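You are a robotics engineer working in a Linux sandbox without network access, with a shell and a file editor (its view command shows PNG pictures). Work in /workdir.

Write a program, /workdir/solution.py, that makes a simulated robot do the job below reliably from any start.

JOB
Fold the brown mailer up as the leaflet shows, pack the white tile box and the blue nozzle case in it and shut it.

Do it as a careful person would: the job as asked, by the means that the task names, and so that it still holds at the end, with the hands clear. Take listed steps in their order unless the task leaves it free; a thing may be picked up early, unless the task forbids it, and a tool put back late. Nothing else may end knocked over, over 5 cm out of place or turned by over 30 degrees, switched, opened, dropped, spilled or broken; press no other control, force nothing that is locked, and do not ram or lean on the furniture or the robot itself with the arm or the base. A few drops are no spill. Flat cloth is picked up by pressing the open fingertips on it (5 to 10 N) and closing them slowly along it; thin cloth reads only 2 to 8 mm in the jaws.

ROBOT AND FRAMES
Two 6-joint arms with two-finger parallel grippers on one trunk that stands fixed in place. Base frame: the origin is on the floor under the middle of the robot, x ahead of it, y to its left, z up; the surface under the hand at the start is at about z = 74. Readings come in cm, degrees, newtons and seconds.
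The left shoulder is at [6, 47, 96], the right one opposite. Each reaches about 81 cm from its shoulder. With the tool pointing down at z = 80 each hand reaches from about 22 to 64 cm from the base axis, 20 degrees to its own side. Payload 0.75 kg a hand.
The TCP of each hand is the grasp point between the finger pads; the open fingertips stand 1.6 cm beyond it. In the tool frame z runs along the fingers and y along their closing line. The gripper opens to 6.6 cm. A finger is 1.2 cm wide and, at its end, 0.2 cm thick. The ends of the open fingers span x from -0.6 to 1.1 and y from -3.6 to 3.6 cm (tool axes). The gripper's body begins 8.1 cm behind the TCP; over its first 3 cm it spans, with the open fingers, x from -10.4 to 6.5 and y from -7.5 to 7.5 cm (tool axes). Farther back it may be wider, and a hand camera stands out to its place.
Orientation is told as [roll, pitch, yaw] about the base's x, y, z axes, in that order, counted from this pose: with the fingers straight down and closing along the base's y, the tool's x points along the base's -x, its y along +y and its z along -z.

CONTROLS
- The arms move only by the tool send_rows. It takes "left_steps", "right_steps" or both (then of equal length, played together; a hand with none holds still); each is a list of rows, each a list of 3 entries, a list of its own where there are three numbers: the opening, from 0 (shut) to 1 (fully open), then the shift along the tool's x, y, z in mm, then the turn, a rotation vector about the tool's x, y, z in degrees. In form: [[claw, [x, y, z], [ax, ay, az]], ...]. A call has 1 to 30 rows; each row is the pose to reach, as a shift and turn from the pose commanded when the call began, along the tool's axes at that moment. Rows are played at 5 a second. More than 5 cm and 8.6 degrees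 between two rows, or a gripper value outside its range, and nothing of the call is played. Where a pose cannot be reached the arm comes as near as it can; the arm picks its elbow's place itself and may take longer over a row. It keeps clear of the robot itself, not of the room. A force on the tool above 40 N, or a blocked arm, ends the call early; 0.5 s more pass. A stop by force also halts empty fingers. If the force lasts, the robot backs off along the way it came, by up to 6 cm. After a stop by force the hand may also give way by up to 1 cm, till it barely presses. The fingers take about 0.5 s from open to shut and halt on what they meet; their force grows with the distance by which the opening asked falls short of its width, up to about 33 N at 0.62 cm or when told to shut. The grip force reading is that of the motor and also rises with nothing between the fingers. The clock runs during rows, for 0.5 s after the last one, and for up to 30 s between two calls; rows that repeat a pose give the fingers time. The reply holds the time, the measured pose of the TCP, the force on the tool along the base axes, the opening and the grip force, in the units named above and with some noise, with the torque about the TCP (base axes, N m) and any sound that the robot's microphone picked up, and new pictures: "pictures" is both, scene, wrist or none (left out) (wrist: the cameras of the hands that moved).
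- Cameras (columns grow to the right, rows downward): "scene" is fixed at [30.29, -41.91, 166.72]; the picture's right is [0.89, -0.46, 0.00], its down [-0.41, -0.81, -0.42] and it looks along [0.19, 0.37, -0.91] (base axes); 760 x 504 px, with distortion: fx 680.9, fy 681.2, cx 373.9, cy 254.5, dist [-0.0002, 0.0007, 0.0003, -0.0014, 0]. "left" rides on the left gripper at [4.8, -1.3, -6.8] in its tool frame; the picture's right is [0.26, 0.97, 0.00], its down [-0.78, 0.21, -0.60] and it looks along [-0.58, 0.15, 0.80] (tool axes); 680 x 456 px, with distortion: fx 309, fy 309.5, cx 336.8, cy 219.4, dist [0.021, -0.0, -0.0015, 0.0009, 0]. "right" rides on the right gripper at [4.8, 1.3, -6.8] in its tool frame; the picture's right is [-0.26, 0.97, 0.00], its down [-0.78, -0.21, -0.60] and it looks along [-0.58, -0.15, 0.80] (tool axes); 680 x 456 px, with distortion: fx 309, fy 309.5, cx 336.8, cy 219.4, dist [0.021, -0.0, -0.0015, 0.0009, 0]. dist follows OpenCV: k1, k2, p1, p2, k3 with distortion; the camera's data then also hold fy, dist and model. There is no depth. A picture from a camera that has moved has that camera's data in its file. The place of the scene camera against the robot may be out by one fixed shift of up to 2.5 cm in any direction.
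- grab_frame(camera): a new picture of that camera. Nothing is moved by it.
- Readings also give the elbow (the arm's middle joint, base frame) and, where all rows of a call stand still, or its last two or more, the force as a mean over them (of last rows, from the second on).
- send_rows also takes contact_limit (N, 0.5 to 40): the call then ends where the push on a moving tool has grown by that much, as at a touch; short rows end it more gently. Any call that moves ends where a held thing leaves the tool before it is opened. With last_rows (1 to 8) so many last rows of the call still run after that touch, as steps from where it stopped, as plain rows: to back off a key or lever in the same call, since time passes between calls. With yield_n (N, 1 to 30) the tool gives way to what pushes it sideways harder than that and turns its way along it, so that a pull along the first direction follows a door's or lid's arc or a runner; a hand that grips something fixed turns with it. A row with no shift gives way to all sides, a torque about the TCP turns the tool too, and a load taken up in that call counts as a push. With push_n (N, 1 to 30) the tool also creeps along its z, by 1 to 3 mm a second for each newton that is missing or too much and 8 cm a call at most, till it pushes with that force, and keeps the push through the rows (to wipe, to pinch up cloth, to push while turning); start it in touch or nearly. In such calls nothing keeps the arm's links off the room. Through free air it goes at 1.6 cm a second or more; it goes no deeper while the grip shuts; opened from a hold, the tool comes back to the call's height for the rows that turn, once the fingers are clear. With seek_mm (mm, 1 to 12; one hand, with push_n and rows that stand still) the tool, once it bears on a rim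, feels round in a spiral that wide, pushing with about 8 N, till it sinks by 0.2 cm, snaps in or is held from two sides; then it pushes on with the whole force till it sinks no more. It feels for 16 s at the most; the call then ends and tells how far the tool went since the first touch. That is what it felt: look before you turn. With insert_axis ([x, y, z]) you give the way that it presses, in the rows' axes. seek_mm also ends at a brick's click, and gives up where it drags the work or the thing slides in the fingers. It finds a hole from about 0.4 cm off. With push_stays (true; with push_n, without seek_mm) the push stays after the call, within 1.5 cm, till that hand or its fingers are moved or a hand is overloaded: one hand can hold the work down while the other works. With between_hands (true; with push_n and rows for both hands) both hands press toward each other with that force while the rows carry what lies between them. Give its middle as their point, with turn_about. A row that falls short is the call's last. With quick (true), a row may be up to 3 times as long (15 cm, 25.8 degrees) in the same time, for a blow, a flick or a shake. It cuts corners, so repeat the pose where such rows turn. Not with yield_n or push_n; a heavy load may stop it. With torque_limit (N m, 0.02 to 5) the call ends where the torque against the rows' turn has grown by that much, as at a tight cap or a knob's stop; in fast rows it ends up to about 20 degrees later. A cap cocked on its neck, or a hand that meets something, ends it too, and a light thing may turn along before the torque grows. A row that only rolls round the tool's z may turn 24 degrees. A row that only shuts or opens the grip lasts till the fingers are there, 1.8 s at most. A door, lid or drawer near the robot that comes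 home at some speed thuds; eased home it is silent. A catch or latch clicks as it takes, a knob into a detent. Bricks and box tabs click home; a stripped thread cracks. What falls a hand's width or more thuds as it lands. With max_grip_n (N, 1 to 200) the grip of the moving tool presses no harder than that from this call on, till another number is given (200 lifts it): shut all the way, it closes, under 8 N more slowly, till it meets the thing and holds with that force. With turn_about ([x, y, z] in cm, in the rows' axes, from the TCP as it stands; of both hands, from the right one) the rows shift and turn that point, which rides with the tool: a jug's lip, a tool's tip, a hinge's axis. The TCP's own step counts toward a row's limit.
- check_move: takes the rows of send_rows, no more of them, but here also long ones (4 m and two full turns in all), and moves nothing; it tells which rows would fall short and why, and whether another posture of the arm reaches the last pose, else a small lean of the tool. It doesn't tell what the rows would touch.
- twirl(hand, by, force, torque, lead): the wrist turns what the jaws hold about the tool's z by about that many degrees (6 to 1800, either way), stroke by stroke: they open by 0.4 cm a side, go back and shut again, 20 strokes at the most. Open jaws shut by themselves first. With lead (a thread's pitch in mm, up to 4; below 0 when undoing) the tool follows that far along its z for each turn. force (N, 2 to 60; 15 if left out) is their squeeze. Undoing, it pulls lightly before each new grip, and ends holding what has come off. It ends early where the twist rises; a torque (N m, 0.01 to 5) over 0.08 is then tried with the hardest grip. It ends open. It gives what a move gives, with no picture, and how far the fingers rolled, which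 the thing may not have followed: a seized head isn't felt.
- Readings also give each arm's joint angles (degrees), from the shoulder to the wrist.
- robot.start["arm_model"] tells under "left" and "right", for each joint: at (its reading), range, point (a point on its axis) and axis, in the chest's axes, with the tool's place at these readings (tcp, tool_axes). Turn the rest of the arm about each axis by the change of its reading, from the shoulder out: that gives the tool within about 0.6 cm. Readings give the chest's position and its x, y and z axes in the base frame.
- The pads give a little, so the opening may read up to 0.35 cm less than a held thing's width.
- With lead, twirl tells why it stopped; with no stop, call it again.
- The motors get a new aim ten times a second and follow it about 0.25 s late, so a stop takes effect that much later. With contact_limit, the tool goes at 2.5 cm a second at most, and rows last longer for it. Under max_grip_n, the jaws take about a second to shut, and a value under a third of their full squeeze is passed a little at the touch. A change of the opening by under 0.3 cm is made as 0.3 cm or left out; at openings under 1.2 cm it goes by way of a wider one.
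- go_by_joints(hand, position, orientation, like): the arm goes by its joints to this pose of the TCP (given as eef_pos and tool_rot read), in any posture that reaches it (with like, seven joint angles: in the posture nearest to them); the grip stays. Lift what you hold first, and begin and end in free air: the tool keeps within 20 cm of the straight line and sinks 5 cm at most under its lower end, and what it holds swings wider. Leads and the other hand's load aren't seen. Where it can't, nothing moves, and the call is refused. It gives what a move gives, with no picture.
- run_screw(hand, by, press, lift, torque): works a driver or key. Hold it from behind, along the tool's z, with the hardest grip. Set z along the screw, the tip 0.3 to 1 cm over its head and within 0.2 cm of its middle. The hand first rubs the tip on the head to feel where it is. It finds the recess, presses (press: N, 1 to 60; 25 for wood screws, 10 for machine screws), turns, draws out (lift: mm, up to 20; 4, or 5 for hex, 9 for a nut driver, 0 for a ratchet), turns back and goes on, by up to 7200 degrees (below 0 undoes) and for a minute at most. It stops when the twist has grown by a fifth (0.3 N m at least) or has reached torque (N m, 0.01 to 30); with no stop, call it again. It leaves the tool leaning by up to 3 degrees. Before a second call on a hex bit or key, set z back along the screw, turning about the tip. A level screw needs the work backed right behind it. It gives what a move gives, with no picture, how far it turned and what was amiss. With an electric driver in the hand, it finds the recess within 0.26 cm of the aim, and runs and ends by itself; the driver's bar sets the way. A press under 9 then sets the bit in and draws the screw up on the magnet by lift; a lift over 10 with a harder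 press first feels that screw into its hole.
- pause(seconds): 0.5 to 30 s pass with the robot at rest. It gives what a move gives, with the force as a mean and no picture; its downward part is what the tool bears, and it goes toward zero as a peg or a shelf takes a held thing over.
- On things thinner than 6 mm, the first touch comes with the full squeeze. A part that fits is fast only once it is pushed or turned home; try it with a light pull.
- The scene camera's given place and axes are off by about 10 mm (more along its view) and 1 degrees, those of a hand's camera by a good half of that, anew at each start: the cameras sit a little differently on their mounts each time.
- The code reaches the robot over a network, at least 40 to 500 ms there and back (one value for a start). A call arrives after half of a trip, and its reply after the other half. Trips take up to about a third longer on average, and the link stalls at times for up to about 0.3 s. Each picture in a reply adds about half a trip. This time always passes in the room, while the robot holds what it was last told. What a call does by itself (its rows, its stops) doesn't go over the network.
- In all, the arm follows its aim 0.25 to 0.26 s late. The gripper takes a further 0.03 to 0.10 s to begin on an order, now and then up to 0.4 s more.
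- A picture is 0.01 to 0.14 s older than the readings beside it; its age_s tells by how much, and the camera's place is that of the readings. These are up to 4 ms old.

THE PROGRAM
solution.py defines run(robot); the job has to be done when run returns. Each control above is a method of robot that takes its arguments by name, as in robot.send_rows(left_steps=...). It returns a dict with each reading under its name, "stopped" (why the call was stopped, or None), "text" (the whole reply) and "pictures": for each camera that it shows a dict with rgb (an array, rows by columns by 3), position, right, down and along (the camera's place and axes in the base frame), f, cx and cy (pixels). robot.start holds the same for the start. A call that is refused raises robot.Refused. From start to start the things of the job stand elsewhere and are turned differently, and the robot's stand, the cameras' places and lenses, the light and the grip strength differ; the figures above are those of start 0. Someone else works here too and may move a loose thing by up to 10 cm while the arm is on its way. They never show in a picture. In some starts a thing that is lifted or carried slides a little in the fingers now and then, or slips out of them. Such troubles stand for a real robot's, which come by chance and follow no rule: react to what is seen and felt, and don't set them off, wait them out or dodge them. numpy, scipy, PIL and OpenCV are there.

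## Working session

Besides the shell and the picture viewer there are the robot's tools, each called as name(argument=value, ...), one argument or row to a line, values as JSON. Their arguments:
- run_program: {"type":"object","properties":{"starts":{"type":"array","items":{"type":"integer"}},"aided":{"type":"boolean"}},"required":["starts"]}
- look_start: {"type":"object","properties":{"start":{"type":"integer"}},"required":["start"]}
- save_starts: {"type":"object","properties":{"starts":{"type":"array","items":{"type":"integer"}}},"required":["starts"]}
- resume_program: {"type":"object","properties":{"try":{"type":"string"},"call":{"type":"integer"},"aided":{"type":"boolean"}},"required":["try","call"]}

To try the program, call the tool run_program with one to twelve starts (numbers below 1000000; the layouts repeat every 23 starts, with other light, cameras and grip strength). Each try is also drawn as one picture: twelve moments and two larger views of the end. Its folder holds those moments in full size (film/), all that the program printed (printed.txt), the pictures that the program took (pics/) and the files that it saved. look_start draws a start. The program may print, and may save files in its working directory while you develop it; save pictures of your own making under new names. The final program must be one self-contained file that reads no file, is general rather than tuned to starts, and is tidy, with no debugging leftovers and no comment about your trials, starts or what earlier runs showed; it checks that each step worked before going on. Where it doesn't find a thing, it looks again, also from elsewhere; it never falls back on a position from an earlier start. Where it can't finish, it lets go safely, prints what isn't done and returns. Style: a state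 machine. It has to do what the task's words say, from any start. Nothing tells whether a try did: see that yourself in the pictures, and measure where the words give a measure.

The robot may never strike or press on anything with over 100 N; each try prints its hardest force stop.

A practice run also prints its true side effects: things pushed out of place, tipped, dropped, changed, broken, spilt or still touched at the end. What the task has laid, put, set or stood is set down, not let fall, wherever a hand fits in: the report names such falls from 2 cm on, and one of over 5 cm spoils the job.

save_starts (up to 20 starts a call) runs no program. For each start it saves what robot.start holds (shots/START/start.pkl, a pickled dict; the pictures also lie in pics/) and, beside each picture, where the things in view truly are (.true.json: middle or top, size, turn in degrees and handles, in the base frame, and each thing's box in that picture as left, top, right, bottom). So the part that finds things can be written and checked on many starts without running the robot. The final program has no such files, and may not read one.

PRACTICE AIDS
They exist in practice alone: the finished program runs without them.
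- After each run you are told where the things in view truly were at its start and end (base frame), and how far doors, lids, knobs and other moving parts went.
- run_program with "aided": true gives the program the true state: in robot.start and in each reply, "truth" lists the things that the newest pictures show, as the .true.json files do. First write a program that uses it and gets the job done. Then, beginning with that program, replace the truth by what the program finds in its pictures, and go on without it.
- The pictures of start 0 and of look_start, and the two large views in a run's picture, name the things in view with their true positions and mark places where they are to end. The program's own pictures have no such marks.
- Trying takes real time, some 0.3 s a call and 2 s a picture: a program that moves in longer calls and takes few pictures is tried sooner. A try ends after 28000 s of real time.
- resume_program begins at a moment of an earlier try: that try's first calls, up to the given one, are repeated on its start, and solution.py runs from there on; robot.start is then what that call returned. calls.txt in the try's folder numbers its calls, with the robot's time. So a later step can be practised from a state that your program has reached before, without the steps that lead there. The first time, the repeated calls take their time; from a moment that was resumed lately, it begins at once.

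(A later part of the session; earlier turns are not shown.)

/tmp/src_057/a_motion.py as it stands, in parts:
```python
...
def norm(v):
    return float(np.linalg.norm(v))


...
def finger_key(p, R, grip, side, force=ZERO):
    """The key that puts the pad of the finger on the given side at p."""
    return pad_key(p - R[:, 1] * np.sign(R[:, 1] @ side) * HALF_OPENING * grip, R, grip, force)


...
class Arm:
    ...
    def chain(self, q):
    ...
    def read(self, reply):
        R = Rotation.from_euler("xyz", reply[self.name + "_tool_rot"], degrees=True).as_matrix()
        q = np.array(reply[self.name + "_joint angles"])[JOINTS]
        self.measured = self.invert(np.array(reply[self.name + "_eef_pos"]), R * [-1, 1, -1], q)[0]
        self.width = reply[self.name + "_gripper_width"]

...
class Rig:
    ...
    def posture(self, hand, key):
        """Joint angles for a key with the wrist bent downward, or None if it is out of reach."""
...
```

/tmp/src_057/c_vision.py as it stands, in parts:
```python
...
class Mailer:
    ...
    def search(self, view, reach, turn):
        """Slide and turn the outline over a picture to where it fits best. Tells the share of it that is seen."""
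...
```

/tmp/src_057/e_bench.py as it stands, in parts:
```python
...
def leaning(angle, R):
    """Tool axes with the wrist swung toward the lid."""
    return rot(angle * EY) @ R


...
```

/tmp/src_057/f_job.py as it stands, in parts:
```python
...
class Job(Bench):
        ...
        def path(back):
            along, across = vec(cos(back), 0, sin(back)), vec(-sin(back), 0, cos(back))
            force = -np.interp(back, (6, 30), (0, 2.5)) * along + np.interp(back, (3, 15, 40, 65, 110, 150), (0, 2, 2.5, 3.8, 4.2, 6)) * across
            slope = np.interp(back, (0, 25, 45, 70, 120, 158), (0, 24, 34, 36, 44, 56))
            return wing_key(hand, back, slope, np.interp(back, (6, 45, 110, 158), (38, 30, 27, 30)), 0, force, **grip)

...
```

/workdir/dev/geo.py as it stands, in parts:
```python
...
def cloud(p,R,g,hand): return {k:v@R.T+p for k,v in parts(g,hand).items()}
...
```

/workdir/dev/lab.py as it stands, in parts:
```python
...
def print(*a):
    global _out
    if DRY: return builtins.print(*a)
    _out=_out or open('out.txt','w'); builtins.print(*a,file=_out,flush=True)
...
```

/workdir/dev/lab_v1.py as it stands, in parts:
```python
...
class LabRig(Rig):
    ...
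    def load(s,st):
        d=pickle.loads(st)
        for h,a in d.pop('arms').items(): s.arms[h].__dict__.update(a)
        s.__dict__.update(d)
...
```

```bash
cd /workdir; awk '/^== FRONT/{p=1} /^== RIGHT_EARS/{p=0} p' runs/057_start1/out.txt | grep -v 'travel' | cut -c1-230 | head -120
```

```text
== FRONT #118 156s 20:25 
 #119 166s raise_front:249 |l[ 2.1 -3.8  4.3] d[ 0.5  0.4 -0.7] F[-7  8  4] w0.05 |r[-7.4 -8.   5.3] d[ 0.1 -0.   0.3] F[ 5  9 -6] w6.6 |err[0.7 0.1] 1 
LOOK #120 p51 raise_front:250  err[0.7 0.1] 1 mis[0]  (0.1s)
 #121 168s press_base:148<raise_front:254 |l[ 2.1 -3.7  2.5] d[ 0.5  0.5 -0.8] F[-9 11  5] w0.05 |err[0.7 0.1] 1 
 #122 169s press_base:149<raise_front:254 |l[ 2.2 -3.9  0.3] d[0.6 0.3 0. ] F[ 3 -3 28] w0.0 |err[0.6 0.3] 1 
 #123 170s pry:289<raise_front:256 |r[-7.6 -5.2  2. ] d[ 0.4 -0.   0.6] F[-2 -7  4] w6.6 |err[0.6 0.3] 1 
 #124 171s pry:290<raise_front:256 |r[-7.5 -5.3  1.6] d[ 0.5 -0.1  0.2] F[-1 -8  4] w6.6 |err[0.6 0.3] 1 
  !! 125 ["right hand out of reach, approached as far as the arm can: row 1 (row 1: the arm would meet the robot's body; short by 0.5 cm and 0.0 degrees)"]
 #125 172s pry:290<raise_front:256 |r[-7.5 -5.3  1.6] d[ 0.5 -0.1  0.2] F[3 1 5] w6.6 |err[0.6 0.3] 1 
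TROUBLE a move was cut short (out of reach) at ['<lambda>:56', 'raise_front:256', 'pry:290', 'settle:322', 'play:304']
Could not fold the front wall up: a move was cut short (out of reach).
 #126 173s withdraw:203<let_go:94 |l[ 2.3 -4.2  0.4] d[ 0.2 -0.2  0.1] F[-8  8  9] w0.96 |err[0.1 0.6] 1 
 #127 176s withdraw:204<let_go:94 |l[ 4.   0.  10.9] d[ 0.7  1.  -1.1] F[ 1 -1 -8] w1.01 |err[ 0.1 -0. ] 1 
  !! 128 ["right hand out of reach, approached as far as the arm can: row 1 (row 1: the arm would meet the robot's body; short by 1.2 cm and 1.0 degrees)"]
 #128 176s withdraw:203<let_go:94 |r[-7.5 -5.3  1.5] d[-0.  0. -0.] F[1 0 6] w6.6 |err[ 0.1 -0. ] 1 
 #129 181s inspect:131<let_go:100 |l[ 3.3 15.2 18.1] d[ 0.3  1.1 -0.9] F[13 -8 -3] w6.6 |r[  2.  -13.7  18.1] d[-0.9  0.4 -1. ] F[ 0  2 -6] w6.6 |err[ 0.1 -0. ] 1 
LOOK #132 p52 inspect:132<let_go:100 lr err[0.7 0. ] 1 mis[0, 1, 1]  (0.4s)
== FRONT #132 181s 20:26 
 #133 187s raise_front:249 |l[ 1.9 -3.5  4.1] d[ 0.3  0.7 -0.9] F[-10  11   4] w0.0 |r[-8.8 -7.9  4.4] d[-1.3  0.1 -0.6] F[ 6  9 -6] w6.6 |err[0.7 0. ] 1 
LOOK #134 p55 raise_front:250  err[0.7 0.1] 1 mis[0]  (0.1s)
 #135 188s press_base:148<raise_front:254 |l[ 1.9 -3.6  2.6] d[ 0.3  0.6 -0.7] F[-7 10  5] w0.0 |err[0.7 0.1] 1 
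 #136 190s press_base:149<raise_front:254 |l[ 2.1 -3.8  0.3] d[0.5 0.4 0. ] F[-2  3 31] w0.0 |err[0.5 0.3] 1 
  !! 137 ["right hand out of reach, approached as far as the arm can: row 3 (row 3: the arm would meet the robot's body; short by 1.4 cm and 0.0 degrees)"]
 #137 191s pry:289<raise_front:256 |r[-9.1 -5.1  2.6] d[-1.   0.2  1.2] F[ -4 -14  17] w6.6 |err[0.5 0.3] 1 
TROUBLE a move was cut short (out of reach) at ['<lambda>:56', 'raise_front:256', 'pry:289', 'go:280', 'play:304']
Could not fold the front wall up: a move was cut short (out of reach).
 #138 192s withdraw:203<let_go:94 |l[ 2.3 -4.1  0.4] d[ 0.2 -0.3  0.1] F[-10  12  10] w0.96 |err[-0.   0.6] 1 
 #139 195s withdraw:204<let_go:94 |l[ 3.9 -0.2 10.8] d[ 0.6  0.6 -1.2] F[ 1 -2 -8] w1.01 |err[-0.   0.1] 1 
  !! 140 ["right hand out of reach, approached as far as the arm can: row 1 (row 1: the arm would meet the robot's body; short by 0.6 cm and 0.0 degrees)"]
 #140 196s withdraw:203<let_go:94 |r[-9.  -5.   2.6] d[-0.  0.  0.] F[ -4 -13  16] w6.6 |err[-0.   0.1] 1 
 #141 200s inspect:131<let_go:100 |l[ 3.3 15.2 18.1] d[ 0.2  1.1 -0.9] F[ 9 -5 -4] w6.6 |r[  2.3 -14.1  17.9] d[-0.6  0.  -1.2] F[ 0  1 -5] w6.6 |err[-0.   0.1] 1 
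LOOK #144 p56 inspect:132<let_go:100 lr err[0.7 0. ] 1 mis[0, 1, 1]  (0.3s)
== FRONT #144 200s 20:27 
 #145 206s raise_front:249 |l[ 1.9 -3.8  4.2] d[ 0.3  0.4 -0.8] F[-6  7  4] w0.0 |r[-8.5 -7.9  4. ] d[-1.   0.1 -1. ] F[ 7 10 -5] w6.6 |err[0.7 0. ] 1 
LOOK #146 p59 raise_front:250  err[0.7 0. ] 1 mis[0]  (0.1s)
 #147 207s press_base:148<raise_front:254 |l[ 2.  -3.8  2.5] d[ 0.4  0.4 -0.8] F[-11  11   4] w0.0 |err[0.7 0. ] 1 
 #148 209s press_base:149<raise_front:254 |l[ 2.  -3.9  0.3] d[0.4 0.3 0. ] F[ 1  1 31] w0.0 |err[0.5 0.3] 1 
 #149 210s pry:289<raise_front:256 |r[-8.9 -4.9  0.6] d[-0.9  0.4 -0.8] F[ -6 -10  13] w6.6 |err[0.5 0.3] 1 
 #150 211s pry:290<raise_front:256 |r[-8.9 -5.1  0.7] d[-0.8  0.1 -0.8] F[ 3 10 -7] w6.6 |err[0.5 0.3] 1 
 #151 212s pry:290<raise_front:256 |r[-7.9 -5.4  1.2] d[ 0.1 -0.1 -0.2] F[ 0 -1 -8] w6.6 |err[0.5 0.3] 1 
 #152 213s pry:290<raise_front:256 |r[-8.1 -5.3  1.3] d[-0.  -0.1 -0.1] F[ 5  9 -6] w6.6 |err[0.5 0.3] 1 
 #153 214s pry:291<raise_front:256 |r[-8.2 -5.3  0.7] d[-0.3 -0.1  0.2] F[ -7 -13  18] w6.6 |err[0.5 0.3] 1 
 #154 216s pry:292<raise_front:256 |l[ 2.  -3.9  0.3] d[0.4 0.3 0. ] F[15 -6 22] w0.0 |r[-7.3 -5.   0.8] d[0.1 0.2 0.2] F[-17  -9  13] w6.6 |err[0.5 0.3] 1 
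 #155 220s pry:295<raise_front:256 |l[ 1.8 -3.8  0.3] d[0.2 0.4 0.1] F[-6 13 29] w0.0 |r[-6.7 -5.1  3.5] d[-0.2  0.2 -0.2] F[-12   2  -7] w6.6 |err[0.5 0.3] -0 F=26
 #156 221s pry:298<raise_front:256 |l[ 1.9 -3.8  0.3] d[0.3 0.4 0. ] F[-4  5 35] w0.0 |r[-7.8 -5.3  3.4] d[-0.1 -0.1 -0.3] F[ 6 10 -7] w6.6 |err[0.5 0.3] -0 F=7
LOOK #158 p60 raise_front:258 r err[0.6 0.1] 0 mis[0, 0] F=7/7 (0.3s)
 #159 223s raise_front:263 |l[ 1.4 -3.4  2. ] d[-0.   0.6 -1.3] F[ 12 -16  -8] w0.0 |err[0.5 0.3] 0 F=7
 #160 224s press_base:148<raise_front:264 |l[0.9 1.  2.5] d[ 0.1  0.5 -0.7] F[ 10 -12  -6] w0.0 |err[0.5 0.3] 0 F=7
 #161 226s press_base:149<raise_front:264 |l[1.  1.  0.3] d[ 0.2  0.5 -0. ] F[-9 11 27] w0.0 |err[0.4 0.4] 0 F=7
LOOK #163 p62 raise_front:265 r err[0.6 0.1] 0 mis[0, 0] F=7/7 (0.2s)
 #164 228s pry:289<raise_front:266 |r[-8.  -5.1  1.1] d[-0.1 -0.2 -0.3] F[-3 -4  3] w6.6 |err[0.6 0.1] 0 F=7
 #165 229s pry:290<raise_front:266 |r[-7.8 -5.   1.2] d[ 0.  -0.1 -0.2] F[ 0  2 -7] w6.6 |err[0.6 0.1] 0 F=7
 #166 230s pry:290<raise_front:266 |r[-7.7 -4.9  1.5] d[0.1 0.  0.1] F[ 0  0 -8] w6.6 |err[0.6 0.1] 0 F=7
 #167 231s pry:290<raise_front:266 |r[-7.8 -4.9  1.4] d[0. 0. 0.] F[-5 -5  4] w6.6 |err[0.6 0.1] 0 F=7
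 #168 232s pry:291<raise_front:266 |r[-7.6 -4.6  0.7] d[0.1 0.3 0.3] F[-2 -4  6] w6.6 |err[0.6 0.1] 0 F=7
 #169 234s pry:292<raise_front:266 |l[0.8 1.3 0.3] d[ 0.2  0.5 -0. ] F[ 8  4 23] w0.0 |r[-7.3 -4.3  0.8] d[-0.1  0.6  0.4] F[-16  -4  10] w6.6 |err[0.6 0.1] 0 F=7
 #170 240s pry:295<raise_front:266 |l[0.7 1.3 0.3] d[ 0.1  0.5 -0. ] F[-1  7 28] w0.0 |r[-3.3 -5.5  5. ] d[ 0.1 -0.6 -0.3] F[-5 -1 -2] w3.62 |err[0.3 0.1] -3 F=79
 #171 242s pry:295<raise_front:266 |l[0.7 1.3 0.3] d[ 0.1  0.5 -0. ] F[-2  7 27] w0.0 |r[-3.  -5.6  5.1] d[ 0.4 -0.7 -0.2] F[-10  -8   2] w3.38 |err[0.3 0.1] -3 F=83
 #172 244s raise_front:268 |l[0.7 1.3 0.2] d[ 0.1  0.5 -0. ] F[-1  2 32] w0.0 |r[-5.2 -4.7  3.8] d[-0.4  0.1  0. ] F[-9 -9  4] w1.32 |err[0.3 0.1] -3 F=71
 #173 245s pinch:142<pinch_wall:162 |r[-4.4 -4.8  4. ] d[0.3 0.  0.1] F[-1 -1  2] w0.24 |err[0.3 0.3] -3 F=85
 #174 246s pinch_wall:163<raise_front:269 |r[-4.4 -4.8  4. ] d[0.3 0.  0.2] F[-2 -2 14] w0.24 |err[0.3 0.3] -3 F=86
 #175 248s raise_front:270 |l[1.1 6.3 6.7] d[ 0.5  0.5 -0.6] F[  8 -10  -6] w0.0 |err[0.3 0.3] -3 F=87
== BACK #175 248s 20:30 F=87
 #176 252s raise_back:327 |l[15.3 13.3  1.3] d[-0.2  0.4 -0.6] F[-12   7   8] w3.29 |err[0.3 0.3] -3 F=87
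 #177 254s slip_under:370<raise_back:328 |r[-4.7 -5.4  4.7] d[-0.1  0.1  0.3] F[ 7 10 -4] w0.22 |err[0.7 0.6] -3 tilt6 F=87
 #178 256s slip_under:371<raise_back:328 |l[15.9 10.2  1.3] d[ 0.5  1.  -0.6] F[-13   9   8] w3.31 |err[0.6 0.8] -2 tilt6 F=87
 #179 257s slip_under:372<raise_back:328 |r[-4.8 -5.   4. ] d[-0.1 -0.2  0.1] F[ 5  7 11] w0.22 |err[0.5 0.7] 1 F=86
 #180 260s raise_back:329 |r[-2.  -5.   3.1] d[ 0.2 -0.2  0.1] F[-7 -2 16] w0.24 |err[0.5 0.8] 1 F=130
 #181 263s raise_back:330 |r[-5.8 -5.   3.6] d[-0.  -0.2 -0. ] F[ 7 11 -6] w2.3 |err[0.5 0.8] 1 F=66
 #182 265s raise_back:331 |r[-2.5  1.3  8.1] d[ 0.2 -0.2  0.1] F[ -6 -11   2] w0.0 |err[0.5 0.8] 1 F=66
LOOK #183 p64 raise_back:337  err[0.7 0. ] 0 mis[0] F=66/66 B=2/1 L=-0/0 lW=6/3 (0.1s)
 #184 266s press_base:148<raise_back:340 |r[-2.5  1.2  3.2] d[ 0.2 -0.3 -0.1] F[1 2 3] w0.0 |err[0.7 0. ] 0 lW=3 F=66
 #185 268s press_base:149<raise_back:340 |r[-2.5  1.1  0.4] d[ 0.2 -0.4  0.1] F[-2 -6 19] w0.0 |err[0.7 0. ] 0 lW=3 F=66
 #186 269s raise_back:343 |l[15.7 10.6  1.2] d[ 1.9  2.6 -0.1] F[ 3  7 12] w2.59 |err[0.7 0. ] 0 lW=6 B=2 F=66
  !! 187 ['stopped in row 1 (right hand): the force on the tool passed its limit at 40 N (the readings are from after the stop); the commanded pose is now the measured one']
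 #187 270s pinch:142<raise_back:344 |l[15.5  9.9  1.4] d[1.7 2.  0.2] F[-7  3  7] w0.38 |err[0.8 0.1] 1 lW=27 F=66
TROUBLE a move was cut short (stopped in row 1 (right hand): the force on the tool passed its limit at 40 N (the readings are from after the stop); the commanded pose is now the measured one) at ['<lambda>:57', 'raise_back:344', '
Could not fold the back wall up: a move was cut short (stopped in row 1 (right hand): the force on the tool passed its limit at 40 N (the readings are from after the stop); the commanded pose is now the measured one).
 #188 271s withdraw:203<let_go:94 |l[15.4 10.5  0.6] d[-0.1  0.6 -0.8] F[ 1 -1  8] w1.25 |err[0.8 0.1] 1 lW=11 F=66
 #189 273s withdraw:204<let_go:94 |l[14.8 15.7 10.5] d[-0.3  1.1 -1.5] F[ 0  0 -8] w1.37 |err[0.8 0.1] 1 lW=10 F=66
 #190 275s withdraw:203<let_go:94 |r[-2.2  1.   0.5] d[ 0.2 -0.1  0.1] F[ 4  8 -4] w1.01 |err[1.  0.1] 1 lW=10 F=66
 #191 277s withdraw:204<let_go:94 |r[-2.8 -1.6 13.2] d[ 0.6 -0.5  1.2] F[ 0  0 -7] w1.01 |err[1.  0.2] 1 lW=10 F=66
 #192 282s inspect:131<let_go:100 |l[ 3.1 15.3 17.5] d[ 0.1  1.2 -1.5] F[ 3 -2 -6] w6.58 |r[  3.1 -14.7  19.9] d[ 0.1 -0.6  0.8] F[-10  -5  -2] w6.6 |err[1.  0.2] 1 lW=10 F=66?
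LOOK #195 p65 inspect:132<let_go:100 lr err[0.7 0.1] 1 mis[0, 1, 1] F=66 B=-0 L=0 lW=9/10 (1.3s)
== BACK #195 282s 20:32 lW=10 F=66?
 #196 288s take_wall:173<raise_back:326 |r[-8.3 -5.   9.8] d[ 0.3 -0.2  1. ] F[ 6 11 -5] w3.31 |err[0.7 0.1] 1 lW=10? F=66
LOOK #197 p68 take_wall:174<raise_back:326  err[0.7 0.1] 1 mis[1] F=65/66 B=-0/-0 L=0 lW=9 (0.1s)
 #198 290s take_wall:176<raise_back:326 |r[-5.7 -4.8  4.7] d[0.4 0.  1.2] F[-5 -8  2] w1.34 |err[0.  0.1] -0 lW=10? F=66
 #199 292s pinch:142<pinch_wall:162 |r[-5.  -4.7  4.9] d[1.2 0.1 1.4] F[ 1 -2  4] w0.26 |err[ 0. -0.] -0 lW=10? F=77
 #200 293s pinch_wall:163<take_wall:177 |r[-4.3 -4.6  5.1] d[0.3 0.2 1.2] F[-5 -2 15] w0.26 |err[ 0. -0.] -0 lW=10? F=85
 #201 294s take_wall:181<raise_back:326 |r[-4.3 -4.7  5.1] d[0.4 0.1 1.2] F[-5 -6  2] w0.24 |err[ 0.1 -0. ] -1 lW=10? F=87
 #202 296s take_wall:183<raise_back:326 |r[-4.8 -4.1  5.1] d[ 0.9 -0.4  1.2] F[-3 -5 15] w0.24 |err[ 0.8 -0.8] -2 lW=10? F=87
LOOK #203 p69 take_wall:185<raise_back:326  err[0.7 0.1] 1 mis[0] F=90/87 B=1/0 L=-1 lW=10 (0.1s)
 #204 298s raise_back:327 |l[15.5 14.   1.2] d[ 0.   1.1 -0.7] F[-14   9  10] w3.24 |err[0.7 0.1] 1 lW=10 F=87
 #205 300s slip_under:370<raise_back:328 |r[-5.4 -5.   5.5] d[0.4 0.  1.2] F[ 7  9 -6] w0.26 |err[ 1.3 -0.1] -1 tilt5 lW=2 F=87
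 #206 302s slip_under:371<raise_back:328 |l[17.2 12.3  1.2] d[ 1.7  3.1 -0.7] F[-10  13  12] w3.24 |err[ 1.2 -0. ] -1 tilt5 lW=6 F=87
 #207 304s slip_under:372<raise_back:328 |r[-5.5 -4.5  5. ] d[ 0.4 -0.2  1.2] F[ 6 10  8] w0.24 |err[ 1.2 -0.2] -0 lW=6 F=85
 #208 306s raise_back:329 |r[-2.2 -4.9  4. ] d[ 1.2 -0.6  1. ] F[-6 -3 12] w0.24 |err[1.5 0.3] -0 lW=6 F=129
 #209 309s raise_back:330 |r[-6.4 -4.4  4.7] d[ 0.5 -0.1  1.1] F[ 6  9 -4] w2.35 |err[ 1.3 -0.2] 1 lW=6 F=69
 #210 311s raise_back:331 |r[-2.2  1.1  9.3] d[ 0.5 -0.4  1.3] F[ -7 -10   1] w0.0 |err[ 1.3 -0.2] 1 lW=6 F=69
LOOK #211 p70 raise_back:337  err[0.7 0. ] 1 mis[0] F=68/69 B=0/-0 L=-0/0 lW=7/6 (0.1s)
 #212 313s press_base:148<raise_back:340 |r[-2.   1.2  4.5] d[ 0.7 -0.3  1.3] F[1 2 4] w0.0 |err[0.7 0. ] 1 lW=6 F=69
 #213 314s press_base:149<raise_back:340 |r[-2.4  0.7  0.4] d[ 0.3 -0.8  0.1] F[1 2 9] w0.0 |err[0.7 0. ] 1 lW=6 F=69
 #214 316s raise_back:343 |l[16.5 11.2  1.2] d[2.8 3.2 0. ] F[13  2  2] w2.74 |err[0.7 0. ] 1 lW=6 F=69
 #215 317s pinch:142<raise_back:344 |l[15.9 10.6  1.4] d[2.1 2.6 0.2] F[3 4 6] w0.53 |err[0.9 0.1] 2 lW=22 F=69
 #216 319s follow:380<raise_back:357 |l[14.6 10.6  4.3] d[-0.3  0.8 -1. ] F[ 14  -7 -10] w0.19 |r[-2.7  0.8  0.4] d[-0.  -0.7  0.1] F[-5 -2 15] w0.0 |err[1.1 0. ] -0 lW=36 B=7 F=69 L=7
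 #217 320s follow:380<raise_back:357 |l[14.6 10.6  4.4] d[-0.3  0.8 -0.9] F[ 15  -4 -10] w0.19 |r[-2.7  0.8  0.4] d[-0.  -0.7  0.1] F[-3  1 16] w0.0 |err[1.1 0. ] -0 lW=36 B=8 F=69 L=7
 #218 322s follow:380<raise_back:357 |l[13.  10.7  6.9] d[-0.4  0.8 -0.8] F[17 -3 -7] w0.19 |r[-2.7  0.8  0.4] d[-0.  -0.7  0.1] F[-9 -4 16] w0.0 |err[1.1 0. ] -0 lW=33 B=22 F=69 L=10
 #219 323s follow:380<raise_back:357 |l[11.7 10.8  8.5] d[-0.3  0.8 -0.6] F[18 -2 -5] w0.19 |r[-2.6  0.9  0.4] d[ 0.1 -0.6  0.1] F[-9 -1 14] w0.0 |err[ 1.1 -0.1] -0 lW=31 B=37 F=69 L=4
 #220 324s follow:380<raise_back:357 |l[10.1 11.   9.2] d[-0.4  1.  -0.8] F[19  0 -1] w0.22 |r[-1.9  0.6  0.4] d[ 0.8 -0.9  0.1] F[-8  1 16] w0.0 |err[1.2 0.3] -3 lW=29 B=45 F=68
 #221 326s follow:380<raise_back:357 |l[ 8.2 11.   9.8] d[-0.5  1.  -0.8] F[19  1  1] w0.22 |r[-1.2  0.2  0.3] d[ 1.5 -1.3  0.1] F[-8 -2 14] w0.0 |err[1.4 0.9] -7 lW=25 B=54 F=68 L=-5
 #222 327s follow:380<raise_back:357 |l[ 6.7 11.2 10.1] d[-0.   1.2 -0.6] F[18  0  4] w0.24 |r[-1.1  0.   0.4] d[ 1.6 -1.5  0.1] F[-10  -8  15] w0.0 |err[1.5 1.2] -10 lW=21 B=59 F=68 L=-6
 #223 329s follow:380<raise_back:357 |l[ 5.4 11.6 10.2] d[ 0.7  1.6 -0.1] F[16  5 11] w0.24 |r[-0.8 -0.2  0.4] d[ 1.9 -1.7  0.1] F[-3 -3 13] w0.0 |err[1.2 1.5] -16 lW=16 B=62 F=68 L=-6
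 #224 330s follow:380<raise_back:357 |l[ 4.8 12.6  9. ] d[ 2.3  2.6 -0.3] F[17  9 25] w0.19 |r[-0.5 -0.5  0.3] d[ 2.2 -2.   0.1] F[-1 -1 14] w0.0 |err[0.9 2. ] -26 lW=11 B=45 F=68 L=13
  !! 225 ['stopped in row 1 (left hand): the arm was blocked; the commanded pose is now the measured one']
 #225 332s follow:380<raise_back:357 |l[ 4.8 12.7  8.9] d[ 2.3  2.7 -0.4] F[-1  3  0] w0.19 |r[-0.5 -0.5  0.3] d[ 2.2 -2.   0.1] F[-3 -4  3] w0.0 |err[0.8 2. ] -26 lW=9 B=47 F=68 L=10
TROUBLE a move was cut short (stopped in row 1 (left hand): the arm was blocked; the commanded pose is now the measured one) at ['<lambda>:57', 'raise_back:357', 'follow:380', 'go:280', 'play:304']
Could not fold the back wall up: a move was cut short (stopped in row 1 (left hand): the arm was blocked; the commanded pose is now the measured one).
 #226 333s withdraw:203<let_go:94 |l[ 4.  12.6  8.4] d[-0.8 -0.1 -0.5] F[-3  2  5] w1.2 |err[0.8 2. ] -26 lW=24 B=43 F=68 L=2
 #227 334s withdraw:204<let_go:94 |l[ 1.8 17.6 11.7] d[-0.7 -0.3 -0.3] F[  6  -4 -10] w1.18 |err[0.8 2. ] -26 lW=16 B=25 F=68
```

```bash
cd /workdir; cat > /tmp/sag.py <<'E'
import sys; sys.path.insert(0,'/workdir/dev')
from lab import *
import builtins,re
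for d in sorted(glob.glob('runs/057_*')):
    builtins.print(d)
    fs=sorted(glob.glob(d+'/ck_*'),key=lambda f:int(f.split('ck_')[1].split('_')[0])); last=None
    for f in fs:
        g=pickle.load(open(f,'rb')); s=np.r_[g.arms['left'].sag-JOINT_SAG,g.arms['right'].sag-JOINT_SAG]
        if last is None or np.abs(s-last).max()>.01:
            if last is not None: builtins.print('  ',f.split('ck_')[1][:-4].ljust(16),s[:6],s[6:])
        last=s
    L={'l':[],'r':[]}
    for l in open(d+'/out.txt'):
        if re.search(r' (inspect|refine_calibration|stand_back|survey):\d+',l) and l.startswith(' #'):
            for h in 'lr':
                k=re.search(r'\|'+h+r'\[.*?\] d\[(.*?)\]',l)
                if k: L[h].append(list(map(float,k[1].split())))
    builtins.print('   free-air first',[np.mean(L[h][:6],0).round(1) for h in 'lr'],'last',[np.mean(L[h][-3:],0).round(1) for h in 'lr'])
E
python3 /tmp/sag.py
```

```text
runs/057_start0
   52_CENTRE        [ 0.03  0.18  0.15  1.2  -0.02 -0.53] [0. 0. 0. 0. 0. 0.]
   119_BACK         [ 0.03  0.18  0.15  1.2  -0.02 -0.53] [-0.28  0.03  0.16 -2.3   0.26  1.87]
   free-air first [array([-0.1, -0.1,  0. ]), array([-0.1, -0.1,  0.1])] last [array([0.1, 0.4, 0. ]), array([-0.4,  0.9,  0.6])]
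runs/057_start1
   80_CENTRE        [ 0.2  -0.55  0.38  2.84 -0.07 -2.28] [ 0.02  0.24 -0.09  1.06 -0.   -0.52]
   132_FRONT        [ 0.2  -0.55  0.38  2.84 -0.07 -2.28] [-0.44 -0.54  0.06 -0.27  0.01 -0.39]
   175_BACK         [ 0.2  -0.55  0.38  2.84 -0.07 -2.28] [ 0.54  0.97  0.24  0.3  -0.88  1.53]
   free-air first [array([-0.1,  0. , -0. ]), array([-0.1, -0. ,  0.2])] last [array([ 0.4,  0.8, -0.6]), array([ 0.3, -0.6,  0.8])]
runs/057_start10
   80_CENTRE        [ 0.15 -0.07  0.16  2.87 -0.19 -2.25] [-0.02 -0.58  0.01  1.31 -0.1  -1.01]
   149_BACK         [ 0.15 -0.07  0.16  2.87 -0.19 -2.25] [-0.07 -0.02  0.03 -2.6   0.28  2.08]
   free-air first [array([-0.1,  0. ,  0.1]), array([-0.1, -0.1,  0.1])] last [array([ 0.3,  1. , -0.5]), array([0.1, 0.2, 0.1])]
runs/057_start13
   76_CENTRE        [ 0.16  0.15  0.21  1.58  0.13 -0.78] [ 0.13 -0.06  0.21  0.72 -0.21 -0.14]
   143_BACK         [ 0.16  0.15  0.21  1.58  0.13 -0.78] [-0.03 -0.04 -0.19 -0.27  0.27 -0.09]
   free-air first [array([-0.2,  0. ,  0.1]), array([0. , 0. , 0.1])] last [array([ 0.1,  0.3, -0.1]), array([ 0.,  0., -0.])]
runs/057_start14
   79_CENTRE        [ 0.43 -0.07  0.14  1.85 -0.14 -1.05] [-0.01  0.22 -0.    1.6   0.01 -1.13]
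   143_BACK         [ 0.43 -0.07  0.14  1.85 -0.14 -1.05] [ 0.07 -0.27  0.03 -0.45  0.06  0.37]
   free-air first [array([-0.1, -0.1,  0.1]), array([-0.1, -0. ,  0.1])] last [array([ 0.5,  0.9, -0.4]), array([ 0. ,  0.2, -0. ])]
runs/057_start15
   85_CENTRE        [-0.17  0.2   0.18 -0.93 -0.    0.26] [ 0.02 -0.21 -0.07  1.38  0.01 -1.04]
   158_BACK         [-0.17  0.2   0.18 -0.93 -0.    0.26] [-0.12 -0.22  0.07 -1.63  0.24  1.15]
   free-air first [array([-0. ,  0.4, -0.9]), array([-0.1, -0.1,  0.2])] last [array([ 0.1, -0.2,  0.1]), array([-0.1,  0.7,  0.4])]
runs/057_start2
   50_CENTRE        [-0.01  0.06  0.46  1.38 -0.32 -0.55] [0. 0. 0. 0. 0. 0.]
   118_BACK         [-0.01  0.06  0.46  1.38 -0.32 -0.55] [-0.29  0.25 -0.15 -2.1   0.15  1.63]
   free-air first [array([-0.1,  0. ,  0.1]), array([ 0. , -0.1,  0.1])] last [array([0.1, 0.3, 0.2]), array([-0.2,  0.7,  0.5])]
runs/057_start20
   76_CENTRE        [ 0.03  0.04  0.13  1.16  0.08 -0.48] [ 0.03 -0.26  0.12  1.69 -0.08 -1.3 ]
   142_BACK         [ 0.03  0.04  0.13  1.16  0.08 -0.48] [-0.   -0.22  0.16 -1.22  0.12  0.52]
   free-air first [array([-0.1, -0. ,  0.1]), array([-0. , -0. ,  0.1])] last [array([ 0.2,  0.3, -0. ]), array([0. , 0.3, 0.3])]
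runs/057_start21
   74_CENTRE        [-0.08  0.31  0.48 -0.97 -0.26  0.37] [ 0.05  0.22  0.07  0.36  0.16 -0.03]
   153_BACK         [-0.08  0.31  0.48 -0.97 -0.26  0.37] [-0.1   0.18  0.11 -1.42  0.11  0.98]
   free-air first [array([ 0.1,  0.3, -0.7]), array([-0.1, -0.1, -0.1])] last [array([ 0.1, -0.2,  0.1]), array([-0.1,  0.5,  0.5])]
runs/057_start7
   76_CENTRE        [ 0.07  0.05  0.31  1.59 -0.11 -0.56] [-0.01 -0.03 -0.2   0.58  0.13 -0.45]
   144_BACK         [ 0.07  0.05  0.31  1.59 -0.11 -0.56] [-0.08 -0.05 -0.03 -2.59  0.07  1.73]
   free-air first [array([-0.1, -0. ,  0.1]), array([-0.1, -0.1,  0.1])] last [array([0.1, 0.4, 0. ]), array([-0.1,  0.7,  0.6])]
runs/057_start8
   76_CENTRE        [ 0.1   0.2  -0.16  0.9   0.19 -0.55] [ 0.01  0.18  0.01  0.73  0.03 -0.18]
   137_BACK         [ 0.1   0.2  -0.16  0.9   0.19 -0.55] [-0.07 -0.32 -0.08 -1.22  0.51  1.03]
   free-air first [array([-0.1,  0. ,  0.1]), array([-0.1,  0. ,  0.1])] last [array([0.1, 0.3, 0. ]), array([ 0.2,  0.2, -0. ])]
runs/057_start9
   51_CENTRE        [ 0.12 -0.11  0.26  1.27 -0.07 -0.47] [0. 0. 0. 0. 0. 0.]
   118_BACK         [ 0.12 -0.11  0.26  1.27 -0.07 -0.47] [-0.19  0.32 -0.11 -1.79  0.06  1.37]
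   free-air first [array([-0.2,  0.1,  0.1]), array([-0.1, -0. ,  0.2])] last [array([ 0.1,  0.4, -0. ]), array([-0.3,  0.7,  0.7])]
```

```bash
cd /workdir; for s in 0 15 21 8; do echo "## $s"; awk '/^== CLEAR/{exit} {print}' runs/057_start$s/out.txt | grep '^ #' | python3 -c "
import sys,re
for h in 'lr':
    pass
L=sys.stdin.read().split('\n')
for h in 'lr':
    print(h,' '.join(re.sub(' +',' ',k[1]) for l in L for k in [re.search(r'\|'+h+r'\[.*?\] d(\[.*?\])',l)] if k))
"; done; grep -n "sag" src/*.py | cut -c1-150
```

```text
## 0
l [-0.2 -0.1 0.3] [-0.2 -0.3 0.1] [-0.1 -0.1 -0.3] [-0.1 0.2 -0.3] [-0.1 -0.2 0.1] [-0. -0.1 0.2] [-0.2 0.1 -0.4] [-0.1 0. 0.3]
r [-0.2 -0.1 0.2] [-0.3 -0.1 0.1] [-0.2 0.2 -0.1] [ 0. -0.1 0.1] [ 0. -0.1 0.1] [-0. -0.2 0. ] [-0.1 0.1 0.1] [-0.1 -0.1 0.1] [-0. -0.1 0. ] [ 0. -0.1 0.2]
## 15
l [-0.3 0.4 -0.1] [-0. 0.2 -1. ] [ 0.2 0.6 -1. ] [-0.1 0.5 -1.1] [ 0.1 0.6 -0.9] [-0.1 0.2 -1.1] [-0.1 0.6 -1.1] [ 0.1 0.2 -0.2] [ 0.1 0.1 -0.3] [-0.3 0.2 0.2]
r [-0.1 -0.1 0.3] [-0.3 -0.2 0.2] [0.1 0.1 0.2] [-0.1 -0.3 -0. ] [-0. -0.1 0.1] [-0.2 -0. 0.1] [-0.1 0. 0. ] [-0.1 -0.2 0.1] [ 0. -0.2 0. ] [ 0.1 -0.2 0.2]
## 21
l [-0.1 0.3 0. ] [ 0.2 0.1 -0.9] [-0.1 0.4 -1.5] [ 0.1 0.6 -1.2] [ 0.1 0.3 -0.8] [0.1 0.1 0.2] [-0.1 0.1 -0.1] [ 0.2 -0. -0.1]
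r [-0.1 -0.1 -0.2] [-0.2 -0.1 -0.4] [-0.2 -0.1 0.1] [ 0. -0.3 -0.1] [-0.1 -0.1 -0. ] [ 0.1 0. -0. ] [0. 0.3 0.1] [-0.3 -0. 0. ] [ 0. -0. 0.2] [-0.2 -0. 0.2]
## 8
l [ 0. -0.1 0.4] [-0.1 -0. 0.1] [0.2 0.2 0.1] [-0.2 0.1 -0. ] [-0. 0.1 0. ] [-0.2 -0.1 0. ] [-0.1 -0. 0. ] [-0.2 0. 0.3] [-0.2 0.1 -0.1] [0.1 0.2 0.2]
r [-0.1 0.1 0.2] [-0.2 0. 0.1] [-0. 0. 0.1] [-0.1 -0. 0. ] [-0.1 0.1 0.1] [-0.1 -0. 0.1] [-0.3 0.1 0.1] [-0.2 0. 0.1] [-0.1 -0.1 0.2] [ 0.1 -0. 0.3]
src/a_motion.py:132:        self.sag = JOINT_SAG.copy()
src/a_motion.py:193:        return self.chain(q + JOINT_LAG * self.lagging - self.sag + torque / JOINT_STIFFNESS)[:2]
src/a_motion.py:320:                arm.sag = arm.sag - miss * np.where(np.sign(miss) * arm.lagging > .9, .8, .3)
```

```bash
cd /workdir; grep '^TROUBLE\|^== \|SPOT\|FIND\|workplace' runs/057_start21/out.txt | sed -n '1,36p' | cut -c1-200; awk '/^== FRONT/{p=1} /^== BACK/{p=0} p' runs/057_start21/out.txt | grep 'LOOK\|!!' | cut -c1-200; for d in runs/057_*; do grep -h 'SPOT' $d/out.txt | sed 's/.*err/err/; s/.*NONE/NONE/' | tr '\n' ' '; echo; done
```

```text
== SURVEY #0 0s 20:18 
FIND #29 p14-14 tile box [54.19 13.22 74.  ] 97 err[-0.21  0.32] 0
FIND #29 p14-14 nozzle case [ 50.81 -38.49  74.  ] 96 err[0.51 0.11] 1
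   workplace [35.3  0.  74. ]
== CLEAR #29 57s 20:20 
SPOT #31 p15-15 pick:262<park:168 tile box [54.42 13.15 74.  ] 97 err[0.02 0.25] 0
SPOT #33 p16-16 pick:262<park:168 tile box [54.41 13.16 74.  ] 97 err[0.01 0.26] 0
SPOT #38 p17-17 pick:262<park:168 tile box [54.4  13.16 74.  ] 97 err[0.   0.26] 0
SPOT #42 p18-18 set_down:296<park:178 tile box [54.25 32.24 76.37] 156 err[0.15 0.24] 1
FIND #52 p19-19 tile box [53.64 32.01 74.  ] 155 err[-0.36  0.21] 1
FIND #52 p19-19 nozzle case [ 50.81 -38.49  74.  ] 96 err[0.51 0.11] 1
SPOT #54 p20-20 pick:262<park:168 nozzle case [ 50.77 -38.44  74.  ] 96 err[0.47 0.16] 1
SPOT #56 p21-21 pick:262<park:168 nozzle case [ 50.78 -38.43  74.  ] 96 err[0.48 0.17] 1
SPOT #61 p22-22 pick:262<park:168 nozzle case [ 50.78 -38.43  74.  ] 96 err[0.48 0.17] 1
SPOT #65 p23-23 set_down:296<park:178 nozzle case [ 56.08 -42.02  76.53] 25 err[0.48 0.18] 0
FIND #74 p24-24 tile box [53.65 32.   74.  ] 155 err[-0.35  0.2 ] 1
FIND #74 p24-24 nozzle case [ 56.37 -42.14  74.  ] 25 err[0.57 0.16] -0
== CENTRE #74 133s 20:23 
== CLEAR #82 156s 20:25 
== CENTRE #82 156s 20:25 
== CALIBRATE #89 167s 20:26 
== FRONT #114 203s 20:27 
== BACK #153 281s 20:31 F=87
== RIGHT_EARS #182 337s 20:35 F=68? rBE=-30 B=78? lBE=-31 lW=17 L=-46
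TROUBLE an ear still stands out at ['<lambda>:58', 'fold_ears:398']
== RIGHT_EARS #223 421s 20:40 rFE=92 F=68? rBE=-28 B=76? lBE=-27 lW=17 L=-48
TROUBLE an ear still stands out at ['<lambda>:58', 'fold_ears:398']
== RIGHT_EARS #260 495s 20:45 rFE=92 F=68? rBE=-27 B=75? lBE=-25 lW=17 L=-49
== LEFT_EARS #279 537s 20:48 rFE=92 F=90 rBE=71 B=72 lBE=-24 lW=17 L=-50
== LEFT_SIDE #300 583s 20:51 rFE=92 F=88 lFE=92 rBE=70 B=64 lBE=56 lW=17 L=-50
== END #305 595.6s LEFT_SIDE tries {'CLEAR': 2, 'CENTRE': 2, 'RIGHT_EARS': 3} rFE=92 F=87 lFE=92 rBE=70 B=64 lO=14 lP=8 lBE=56 lI=7 lW=17? L=-50? cpu 36 rss 302 20:52
LOOK #116 p48 raise_front:250  err[0.2 0.2] 1 mis[0]  (0.1s)
LOOK #127 p49 raise_front:258 r err[0.3 0.2] 1 mis[0, 0] F=1/1 (0.2s)
LOOK #137 p51 raise_front:258 r err[0.2 0.2] -0 mis[0, 0] F=12/12 (0.3s)
LOOK #142 p53 raise_front:265 r err[0.3 0.2] 0 mis[0, 0] F=12/12 (0.3s)
err[-0.37 -0.16] -0 err[-0.39 -0.13] -0 err[-0.4  -0.15] -0 err[ 0.05 -0.12] -0 
err[ 0.4  -0.03] 0 err[ 0.4  -0.07] 0 err[ 0.41 -0.06] 0 err[ 0.16 -0.07] 2 err[0.95 0.13] 1 err[0.9  0.09] 1 err[0.87 0.07] 1 err[0.94 0.13] -0 
err[ 0.18 -0.17] 0 err[ 0.22 -0.18] 1 err[ 0.22 -0.16] 0 err[-0.02 -0.24] 0 err[ 0.4  -0.09] 1 err[ 0.41 -0.13] 0 err[ 0.44 -0.12] 1 err[ 0.45 -0.19] -1 
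err[-0.58 -0.12] -0 err[-0.6  -0.08] -0 err[-0.62 -0.08] -0 err[-0.4  -0.09] -0 err[-0.41 -0.1 ] -0 err[-0.4 -0.1] 0 err[-0.41 -0.09] 0 err[-0.66 -0.08] -0 
err[-0.72  0.41] 1 err[-0.73  0.36] 0 err[-0.75  0.37] 0 err[-0.9   0.31] 1 err[-0.09  0.47] 1 err[-0.12  0.44] 1 err[-0.13  0.44] 1 err[-0.13  0.52] 1 
err[0.51 0.22] 0 err[0.51 0.2 ] 0 err[0.5  0.22] 0 err[0.2  0.14] -0 err[0.55 0.14] -0 err[0.52 0.12] -0 err[0.52 0.11] -0 err[0.58 0.11] -0 
err[0.99 0.03] 0 err[1.   0.06] 0 err[0.99 0.05] 0 err[0.81 0.06] 0 
err[-0.03 -0.24] -1 err[-0.07 -0.22] -0 err[-0.08 -0.21] -0 err[-0.05 -0.25] 0 err[-0.31 -0.23] -0 err[-0.29 -0.19] -0 err[-0.27 -0.18] -0 err[-0.37 -0.21] -1 
err[0.02 0.25] 0 err[0.01 0.26] 0 err[0.   0.26] 0 err[0.15 0.24] 1 err[0.47 0.16] 1 err[0.48 0.17] 1 err[0.48 0.17] 1 err[0.48 0.18] 0 
err[ 0.38 -0.29] 0 err[ 0.37 -0.26] 0 err[ 0.36 -0.24] -0 err[ 0.65 -0.28] -1 err[ 0.21 -0.17] 0 err[ 0.21 -0.18] -0 err[ 0.21 -0.18] 0 err[ 0.31 -0.18] -1 
err[-0.22  0.07] -0 err[-0.29  0.11] -0 err[-0.28  0.1 ] -0 err[-0.17  0.09] 0 err[-0.49  0.08] -0 err[-0.49  0.07] -0 err[-0.5   0.06] 0 err[-0.55  0.09] -1 
err[-0.56  0.45] 1 err[-0.58  0.44] 1 err[-0.63  0.45] 1 err[-0.94  0.36] 0 
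```

```bash
cd /workdir; cat > /tmp/pr.py <<'E'
import sys; sys.path.insert(0,'/workdir/dev')
from lab import *
import builtins,re,geo
for d in sorted(glob.glob('runs/057_*')+glob.glob('runs/051_*')):
    fs=sorted(glob.glob(d+'/ck_*_FRONT.pkl'),key=lambda f:int(f.split('ck_')[1].split('_')[0]))
    if not fs: continue
    g=pickle.load(open(fs[0],'rb')); hand='right'; R=leaning(-10, aim(hand, 0, 70, 180))
    key=finger_key(vec(-4.64-6.06-.8,-4.8,2.5),R,1,-EX); q=g.posture(hand,key); p,Rm=g.arms[hand].chain(q)[:2]
    P=np.vstack(list(geo.cloud(p+TIP*Rm[:,2],Rm,1,hand).values())); i=P[:,0].argmin()
    c=pickle.load(open(glob.glob(d+'/ck_*_CENTRE.pkl')[0],'rb')); c.origin,c.axes=g.origin,g.axes; q=c.posture(hand,key); p2,Rm2=c.arms[hand].chain(q)[:2]; P2=np.vstack(list(geo.cloud(p2+TIP*Rm2[:,2],Rm2,1,hand).values()))
    builtins.print(d[5:].ljust(12),g.origin[:2],round(g.mailer.yaw,1),'tip',p+TIP*Rm[:,2],'min',P[i],'first calib',P2[:,0].min().round(2), 'BODY' if "robot's body" in open(d+'/out.txt').read() else '')
E
python3 /tmp/pr.py; grep -h "robot's body" runs/0[3-5]*/out.txt | cut -c1-170 | sort | uniq -c | head -20
```

```text
051_start0   [35.82 -0.02] 0.7 tip [27.1  -4.   77.47] min [16.97 -6.08 88.1 ] first calib 16.94 BODY
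051_start11  [35.27 -1.07] -1.1 tip [26.91 -5.65 77.13] min [16.91 -7.12 87.98] first calib 16.85 
051_start15  [35.36 -2.86] -1.9 tip [26.64 -8.31 76.66] min [16.95 -8.96 87.87] first calib 16.9 
051_start2   [35.38  0.04] 0.5 tip [26.83 -6.58 76.34] min [17.49 -7.16 87.84] first calib 17.45 
051_start3   [35.34 -0.2 ] -1.1 tip [26.56 -5.02 77.27] min [16.98 -5.88 88.56] first calib 16.97 
051_start4   [35.29 -0.18] -0.2 tip [27.21 -5.39 77.05] min [17.59 -6.49 88.28] first calib 17.54 
051_start5   [35.64 -0.02] -1.0 tip [26.94 -4.5  76.95] min [17.21 -5.42 88.11] first calib 17.17 
051_start9   [35.27 -0.15] 0.1 tip [27.26 -5.53 76.76] min [17.31 -7.15 87.64] first calib 17.31 
057_start0   [35.8  -0.14] -0.3 tip [26.94 -3.95 77.48] min [16.79 -5.88 88.12] first calib 16.8 
057_start1   [34.98  0.08] -1.4 tip [26.68 -6.11 76.29] min [17.07 -6.47 87.59] first calib 16.95 BODY
057_start10  [35.55  0.22] -0.8 tip [27.25 -5.35 77.03] min [17.72 -6.27 88.36] first calib 17.72 
057_start13  [35.54  0.07] -0.6 tip [27.51 -4.82 77.11] min [17.67 -6.45 88.09] first calib 17.72 
057_start14  [35.42 -0.12] -0.5 tip [27.39 -5.67 76.97] min [17.54 -6.93 87.99] first calib 17.53 
057_start15  [35.46 -2.91] -1.2 tip [26.77 -8.42 76.66] min [17.11 -9.19 87.88] first calib 17.05 
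057_start2   [35.4   0.06] 0.5 tip [26.82 -6.54 76.37] min [17.48 -7.15 87.87] first calib 17.45 
057_start20  [35.3  -0.11] 1.1 tip [27.41 -5.13 77.09] min [17.64 -6.88 88.11] first calib 17.59 
057_start21  [35.95 -0.3 ] -0.5 tip [28.19 -6.58 77.04] min [ 18.82 -13.27  86.38] first calib 18.91 
057_start7   [35.53  0.1 ] -0.3 tip [27.17 -5.36 76.96] min [17.63 -6.32 88.27] first calib 17.72 
057_start8   [35.25 -0.17] 1.9 tip [27.   -5.36 76.96] min [17.1  -7.08 87.86] first calib 17.1 
057_start9   [35.17 -0.14] 0.1 tip [27.21 -5.51 76.78] min [17.25 -7.11 87.65] first calib 17.2 
      1   !! 105 ["right hand out of reach, approached as far as the arm can: row 3 (row 3: the arm would meet the robot's body; short by 0.4 cm and 0.0 degrees)"]
      1   !! 125 ["right hand out of reach, approached as far as the arm can: row 1 (row 1: the arm would meet the robot's body; short by 0.5 cm and 0.0 degrees)"]
      1   !! 128 ["right hand out of reach, approached as far as the arm can: row 1 (row 1: the arm would meet the robot's body; short by 1.2 cm and 1.0 degrees)"]
      1   !! 137 ["right hand out of reach, approached as far as the arm can: row 3 (row 3: the arm would meet the robot's body; short by 1.4 cm and 0.0 degrees)"]
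      1   !! 140 ["right hand out of reach, approached as far as the arm can: row 1 (row 1: the arm would meet the robot's body; short by 0.6 cm and 0.0 degrees)"]
      1   !! 278 ["right hand out of reach, approached as far as the arm can: row 3 (row 3: the arm would meet the robot's body; short by 1.5 cm and 0.0 degrees)"]
      1   !! 281 ["right hand out of reach, approached as far as the arm can: row 1 (row 1: the arm would meet the robot's body; short by 0.3 cm and 1.0 degrees)"]
```

```bash
cd /workdir; cat > /tmp/f.py <<'E'
import re,glob,sys,collections,numpy as np
D=collections.defaultdict(list)
for d in sorted(sum([glob.glob(f'runs/{r}_*') for r in sys.argv[1:]],[])):
    M=collections.defaultdict(float); st=''
    for l in open(d+'/out.txt'):
        if l.startswith('=='): st=l.split()[1]
        if l.startswith(' #'):
            for k in re.finditer(r'\|([lr])\[.*?\] d\[.*?\] F\[(.*?)\]',l):
                f=np.linalg.norm(list(map(float,k[2].split()))); key=(st,k[1],l.split()[2].split(':')[0]); M[key]=max(M[key],f)
    for k,v in M.items(): D[k].append(round(v))
for k,v in D.items():
    if max(v)>=29: print(k,sorted(v)[::-1])
E
python3 /tmp/f.py 057 051; grep -h "passed its limit\|was blocked" runs/05*/out.txt | grep '!!' | cut -c1-120
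```

```text
('CENTRE', 'r', 'centre') [31, 26, 24, 24, 23, 21, 21, 21, 21, 20, 20, 19, 18, 18, 18, 16, 14, 12, 12, 8]
('FRONT', 'l', 'raise_front') [32, 30, 30, 29, 28, 27, 27, 27, 26, 25, 24, 24, 24, 24, 24, 24, 23, 22, 13, 11]
('FRONT', 'l', 'press_base') [34, 31, 30, 29, 29, 27, 27, 27, 26, 26, 26, 25, 25, 25, 23, 23, 22, 19, 19, 17]
('FRONT', 'r', 'pry') [38, 36, 35, 33, 32, 30, 29, 27, 26, 26, 26, 25, 24, 23, 23, 23, 22, 21, 18, 16]
('FRONT', 'l', 'pry') [36, 36, 34, 30, 30, 29, 29, 28, 28, 27, 27, 27, 26, 26, 26, 26, 26, 25, 24, 24]
('BACK', 'l', 'follow') [32, 25, 24, 23, 22, 22, 21, 21, 21, 21, 21, 20, 20, 20, 20, 20, 19, 19]
('BACK', 'r', 'follow') [33, 31, 29, 28, 28, 28, 27, 27, 27, 27, 26, 25, 25, 24, 24, 23, 22, 20]
('LEFT_SIDE', 'l', 'fold_side') [32, 32, 14, 12, 12, 11]
('LEFT_SIDE', 'l', 'rock') [38, 38, 20, 17, 17, 14]
  !! 95 ['stopped in row 10 (right hand): the force on the tool passed its limit at 40 N (the readings are from after th
  !! 277 ['stopped in row 3 (right hand): the force on the tool passed its limit at 50 N (the readings are from after th
  !! 124 ['stopped in row 20 (left hand): the force on the tool passed its limit at 40 N (the readings are from after th
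  !! 276 ['stopped in row 3 (right hand): the force on the tool passed its limit at 49 N (the readings are from after th
  !! 225 ['stopped in row 3 (right hand): the force on the tool passed its limit at 40 N (the readings are from after th
  !! 152 ['stopped in row 2 (right hand): the force on the tool passed its limit at 40 N (the readings are from after th
  !! 178 ['stopped in row 6 (right hand): the force on the tool passed its limit at 40 N (the readings are from after th
  !! 207 ['stopped in row 4 (right hand): the force on the tool passed its limit at 40 N (the readings are from after th
  !! 289 ['stopped in row 6 (right hand): the force on the tool passed its limit at 40 N (the readings are from after th
  !! 247 ['stopped in row 5 (left hand): the force on the tool passed its limit at 40 N (the readings are from after the
  !! 239 ['stopped in row 4 (left hand): the force on the tool passed its limit at 40 N (the readings are from after the
  !! 269 ['stopped in row 3 (left hand): the force on the tool passed its limit at 40 N (the readings are from after the
  !! 292 ['stopped in row 3 (left hand): the force on the tool passed its limit at 40 N (the readings are from after the
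  !! 187 ['stopped in row 1 (right hand): the force on the tool passed its limit at 40 N (the readings are from after th
  !! 225 ['stopped in row 1 (left hand): the arm was blocked; the commanded pose is now the measured one']
  !! 245 ['stopped in row 4 (left hand): the arm was blocked; the commanded pose is now the measured one']
```

```bash
cd /workdir; (WP=38,0,0 python3 dev/dry.py NONE 0 2>&1 | grep -v 'go rock\|go latch\|go shut\|roll_side:467\|r:tile box=0.2\|^==' | cut -c1-200) & (WP=38,-2.5,0 python3 dev/dry.py NONE 0 2>&1 | grep -v 'go rock\|go latch\|go shut\|roll_side:467\|r:tile box=0.2\|^==' | cut -c1-200); wait
```

```text
--- layout 0 blank [ 39.3 -17.6] -7 [array([43.8, 12. ]), array([ 60.2, -37. ])]
TROUBLE a pose is out of the left arm's reach at ['fold_wing:592', 'bend_wing:617', 'go:277', 'joints:235', 'require:25']
   end LEFT_WING t=654 workplace [38.  -2.5] 0
--- layout 0 blank [ 39.3 -17.6] -7 [array([43.8, 12. ]), array([ 60.2, -37. ])]
TROUBLE it has sprung open at ['<lambda>:69', 'shut:703', 'require:25']
   end SHUT t=785 workplace [38.  0.] 0
```

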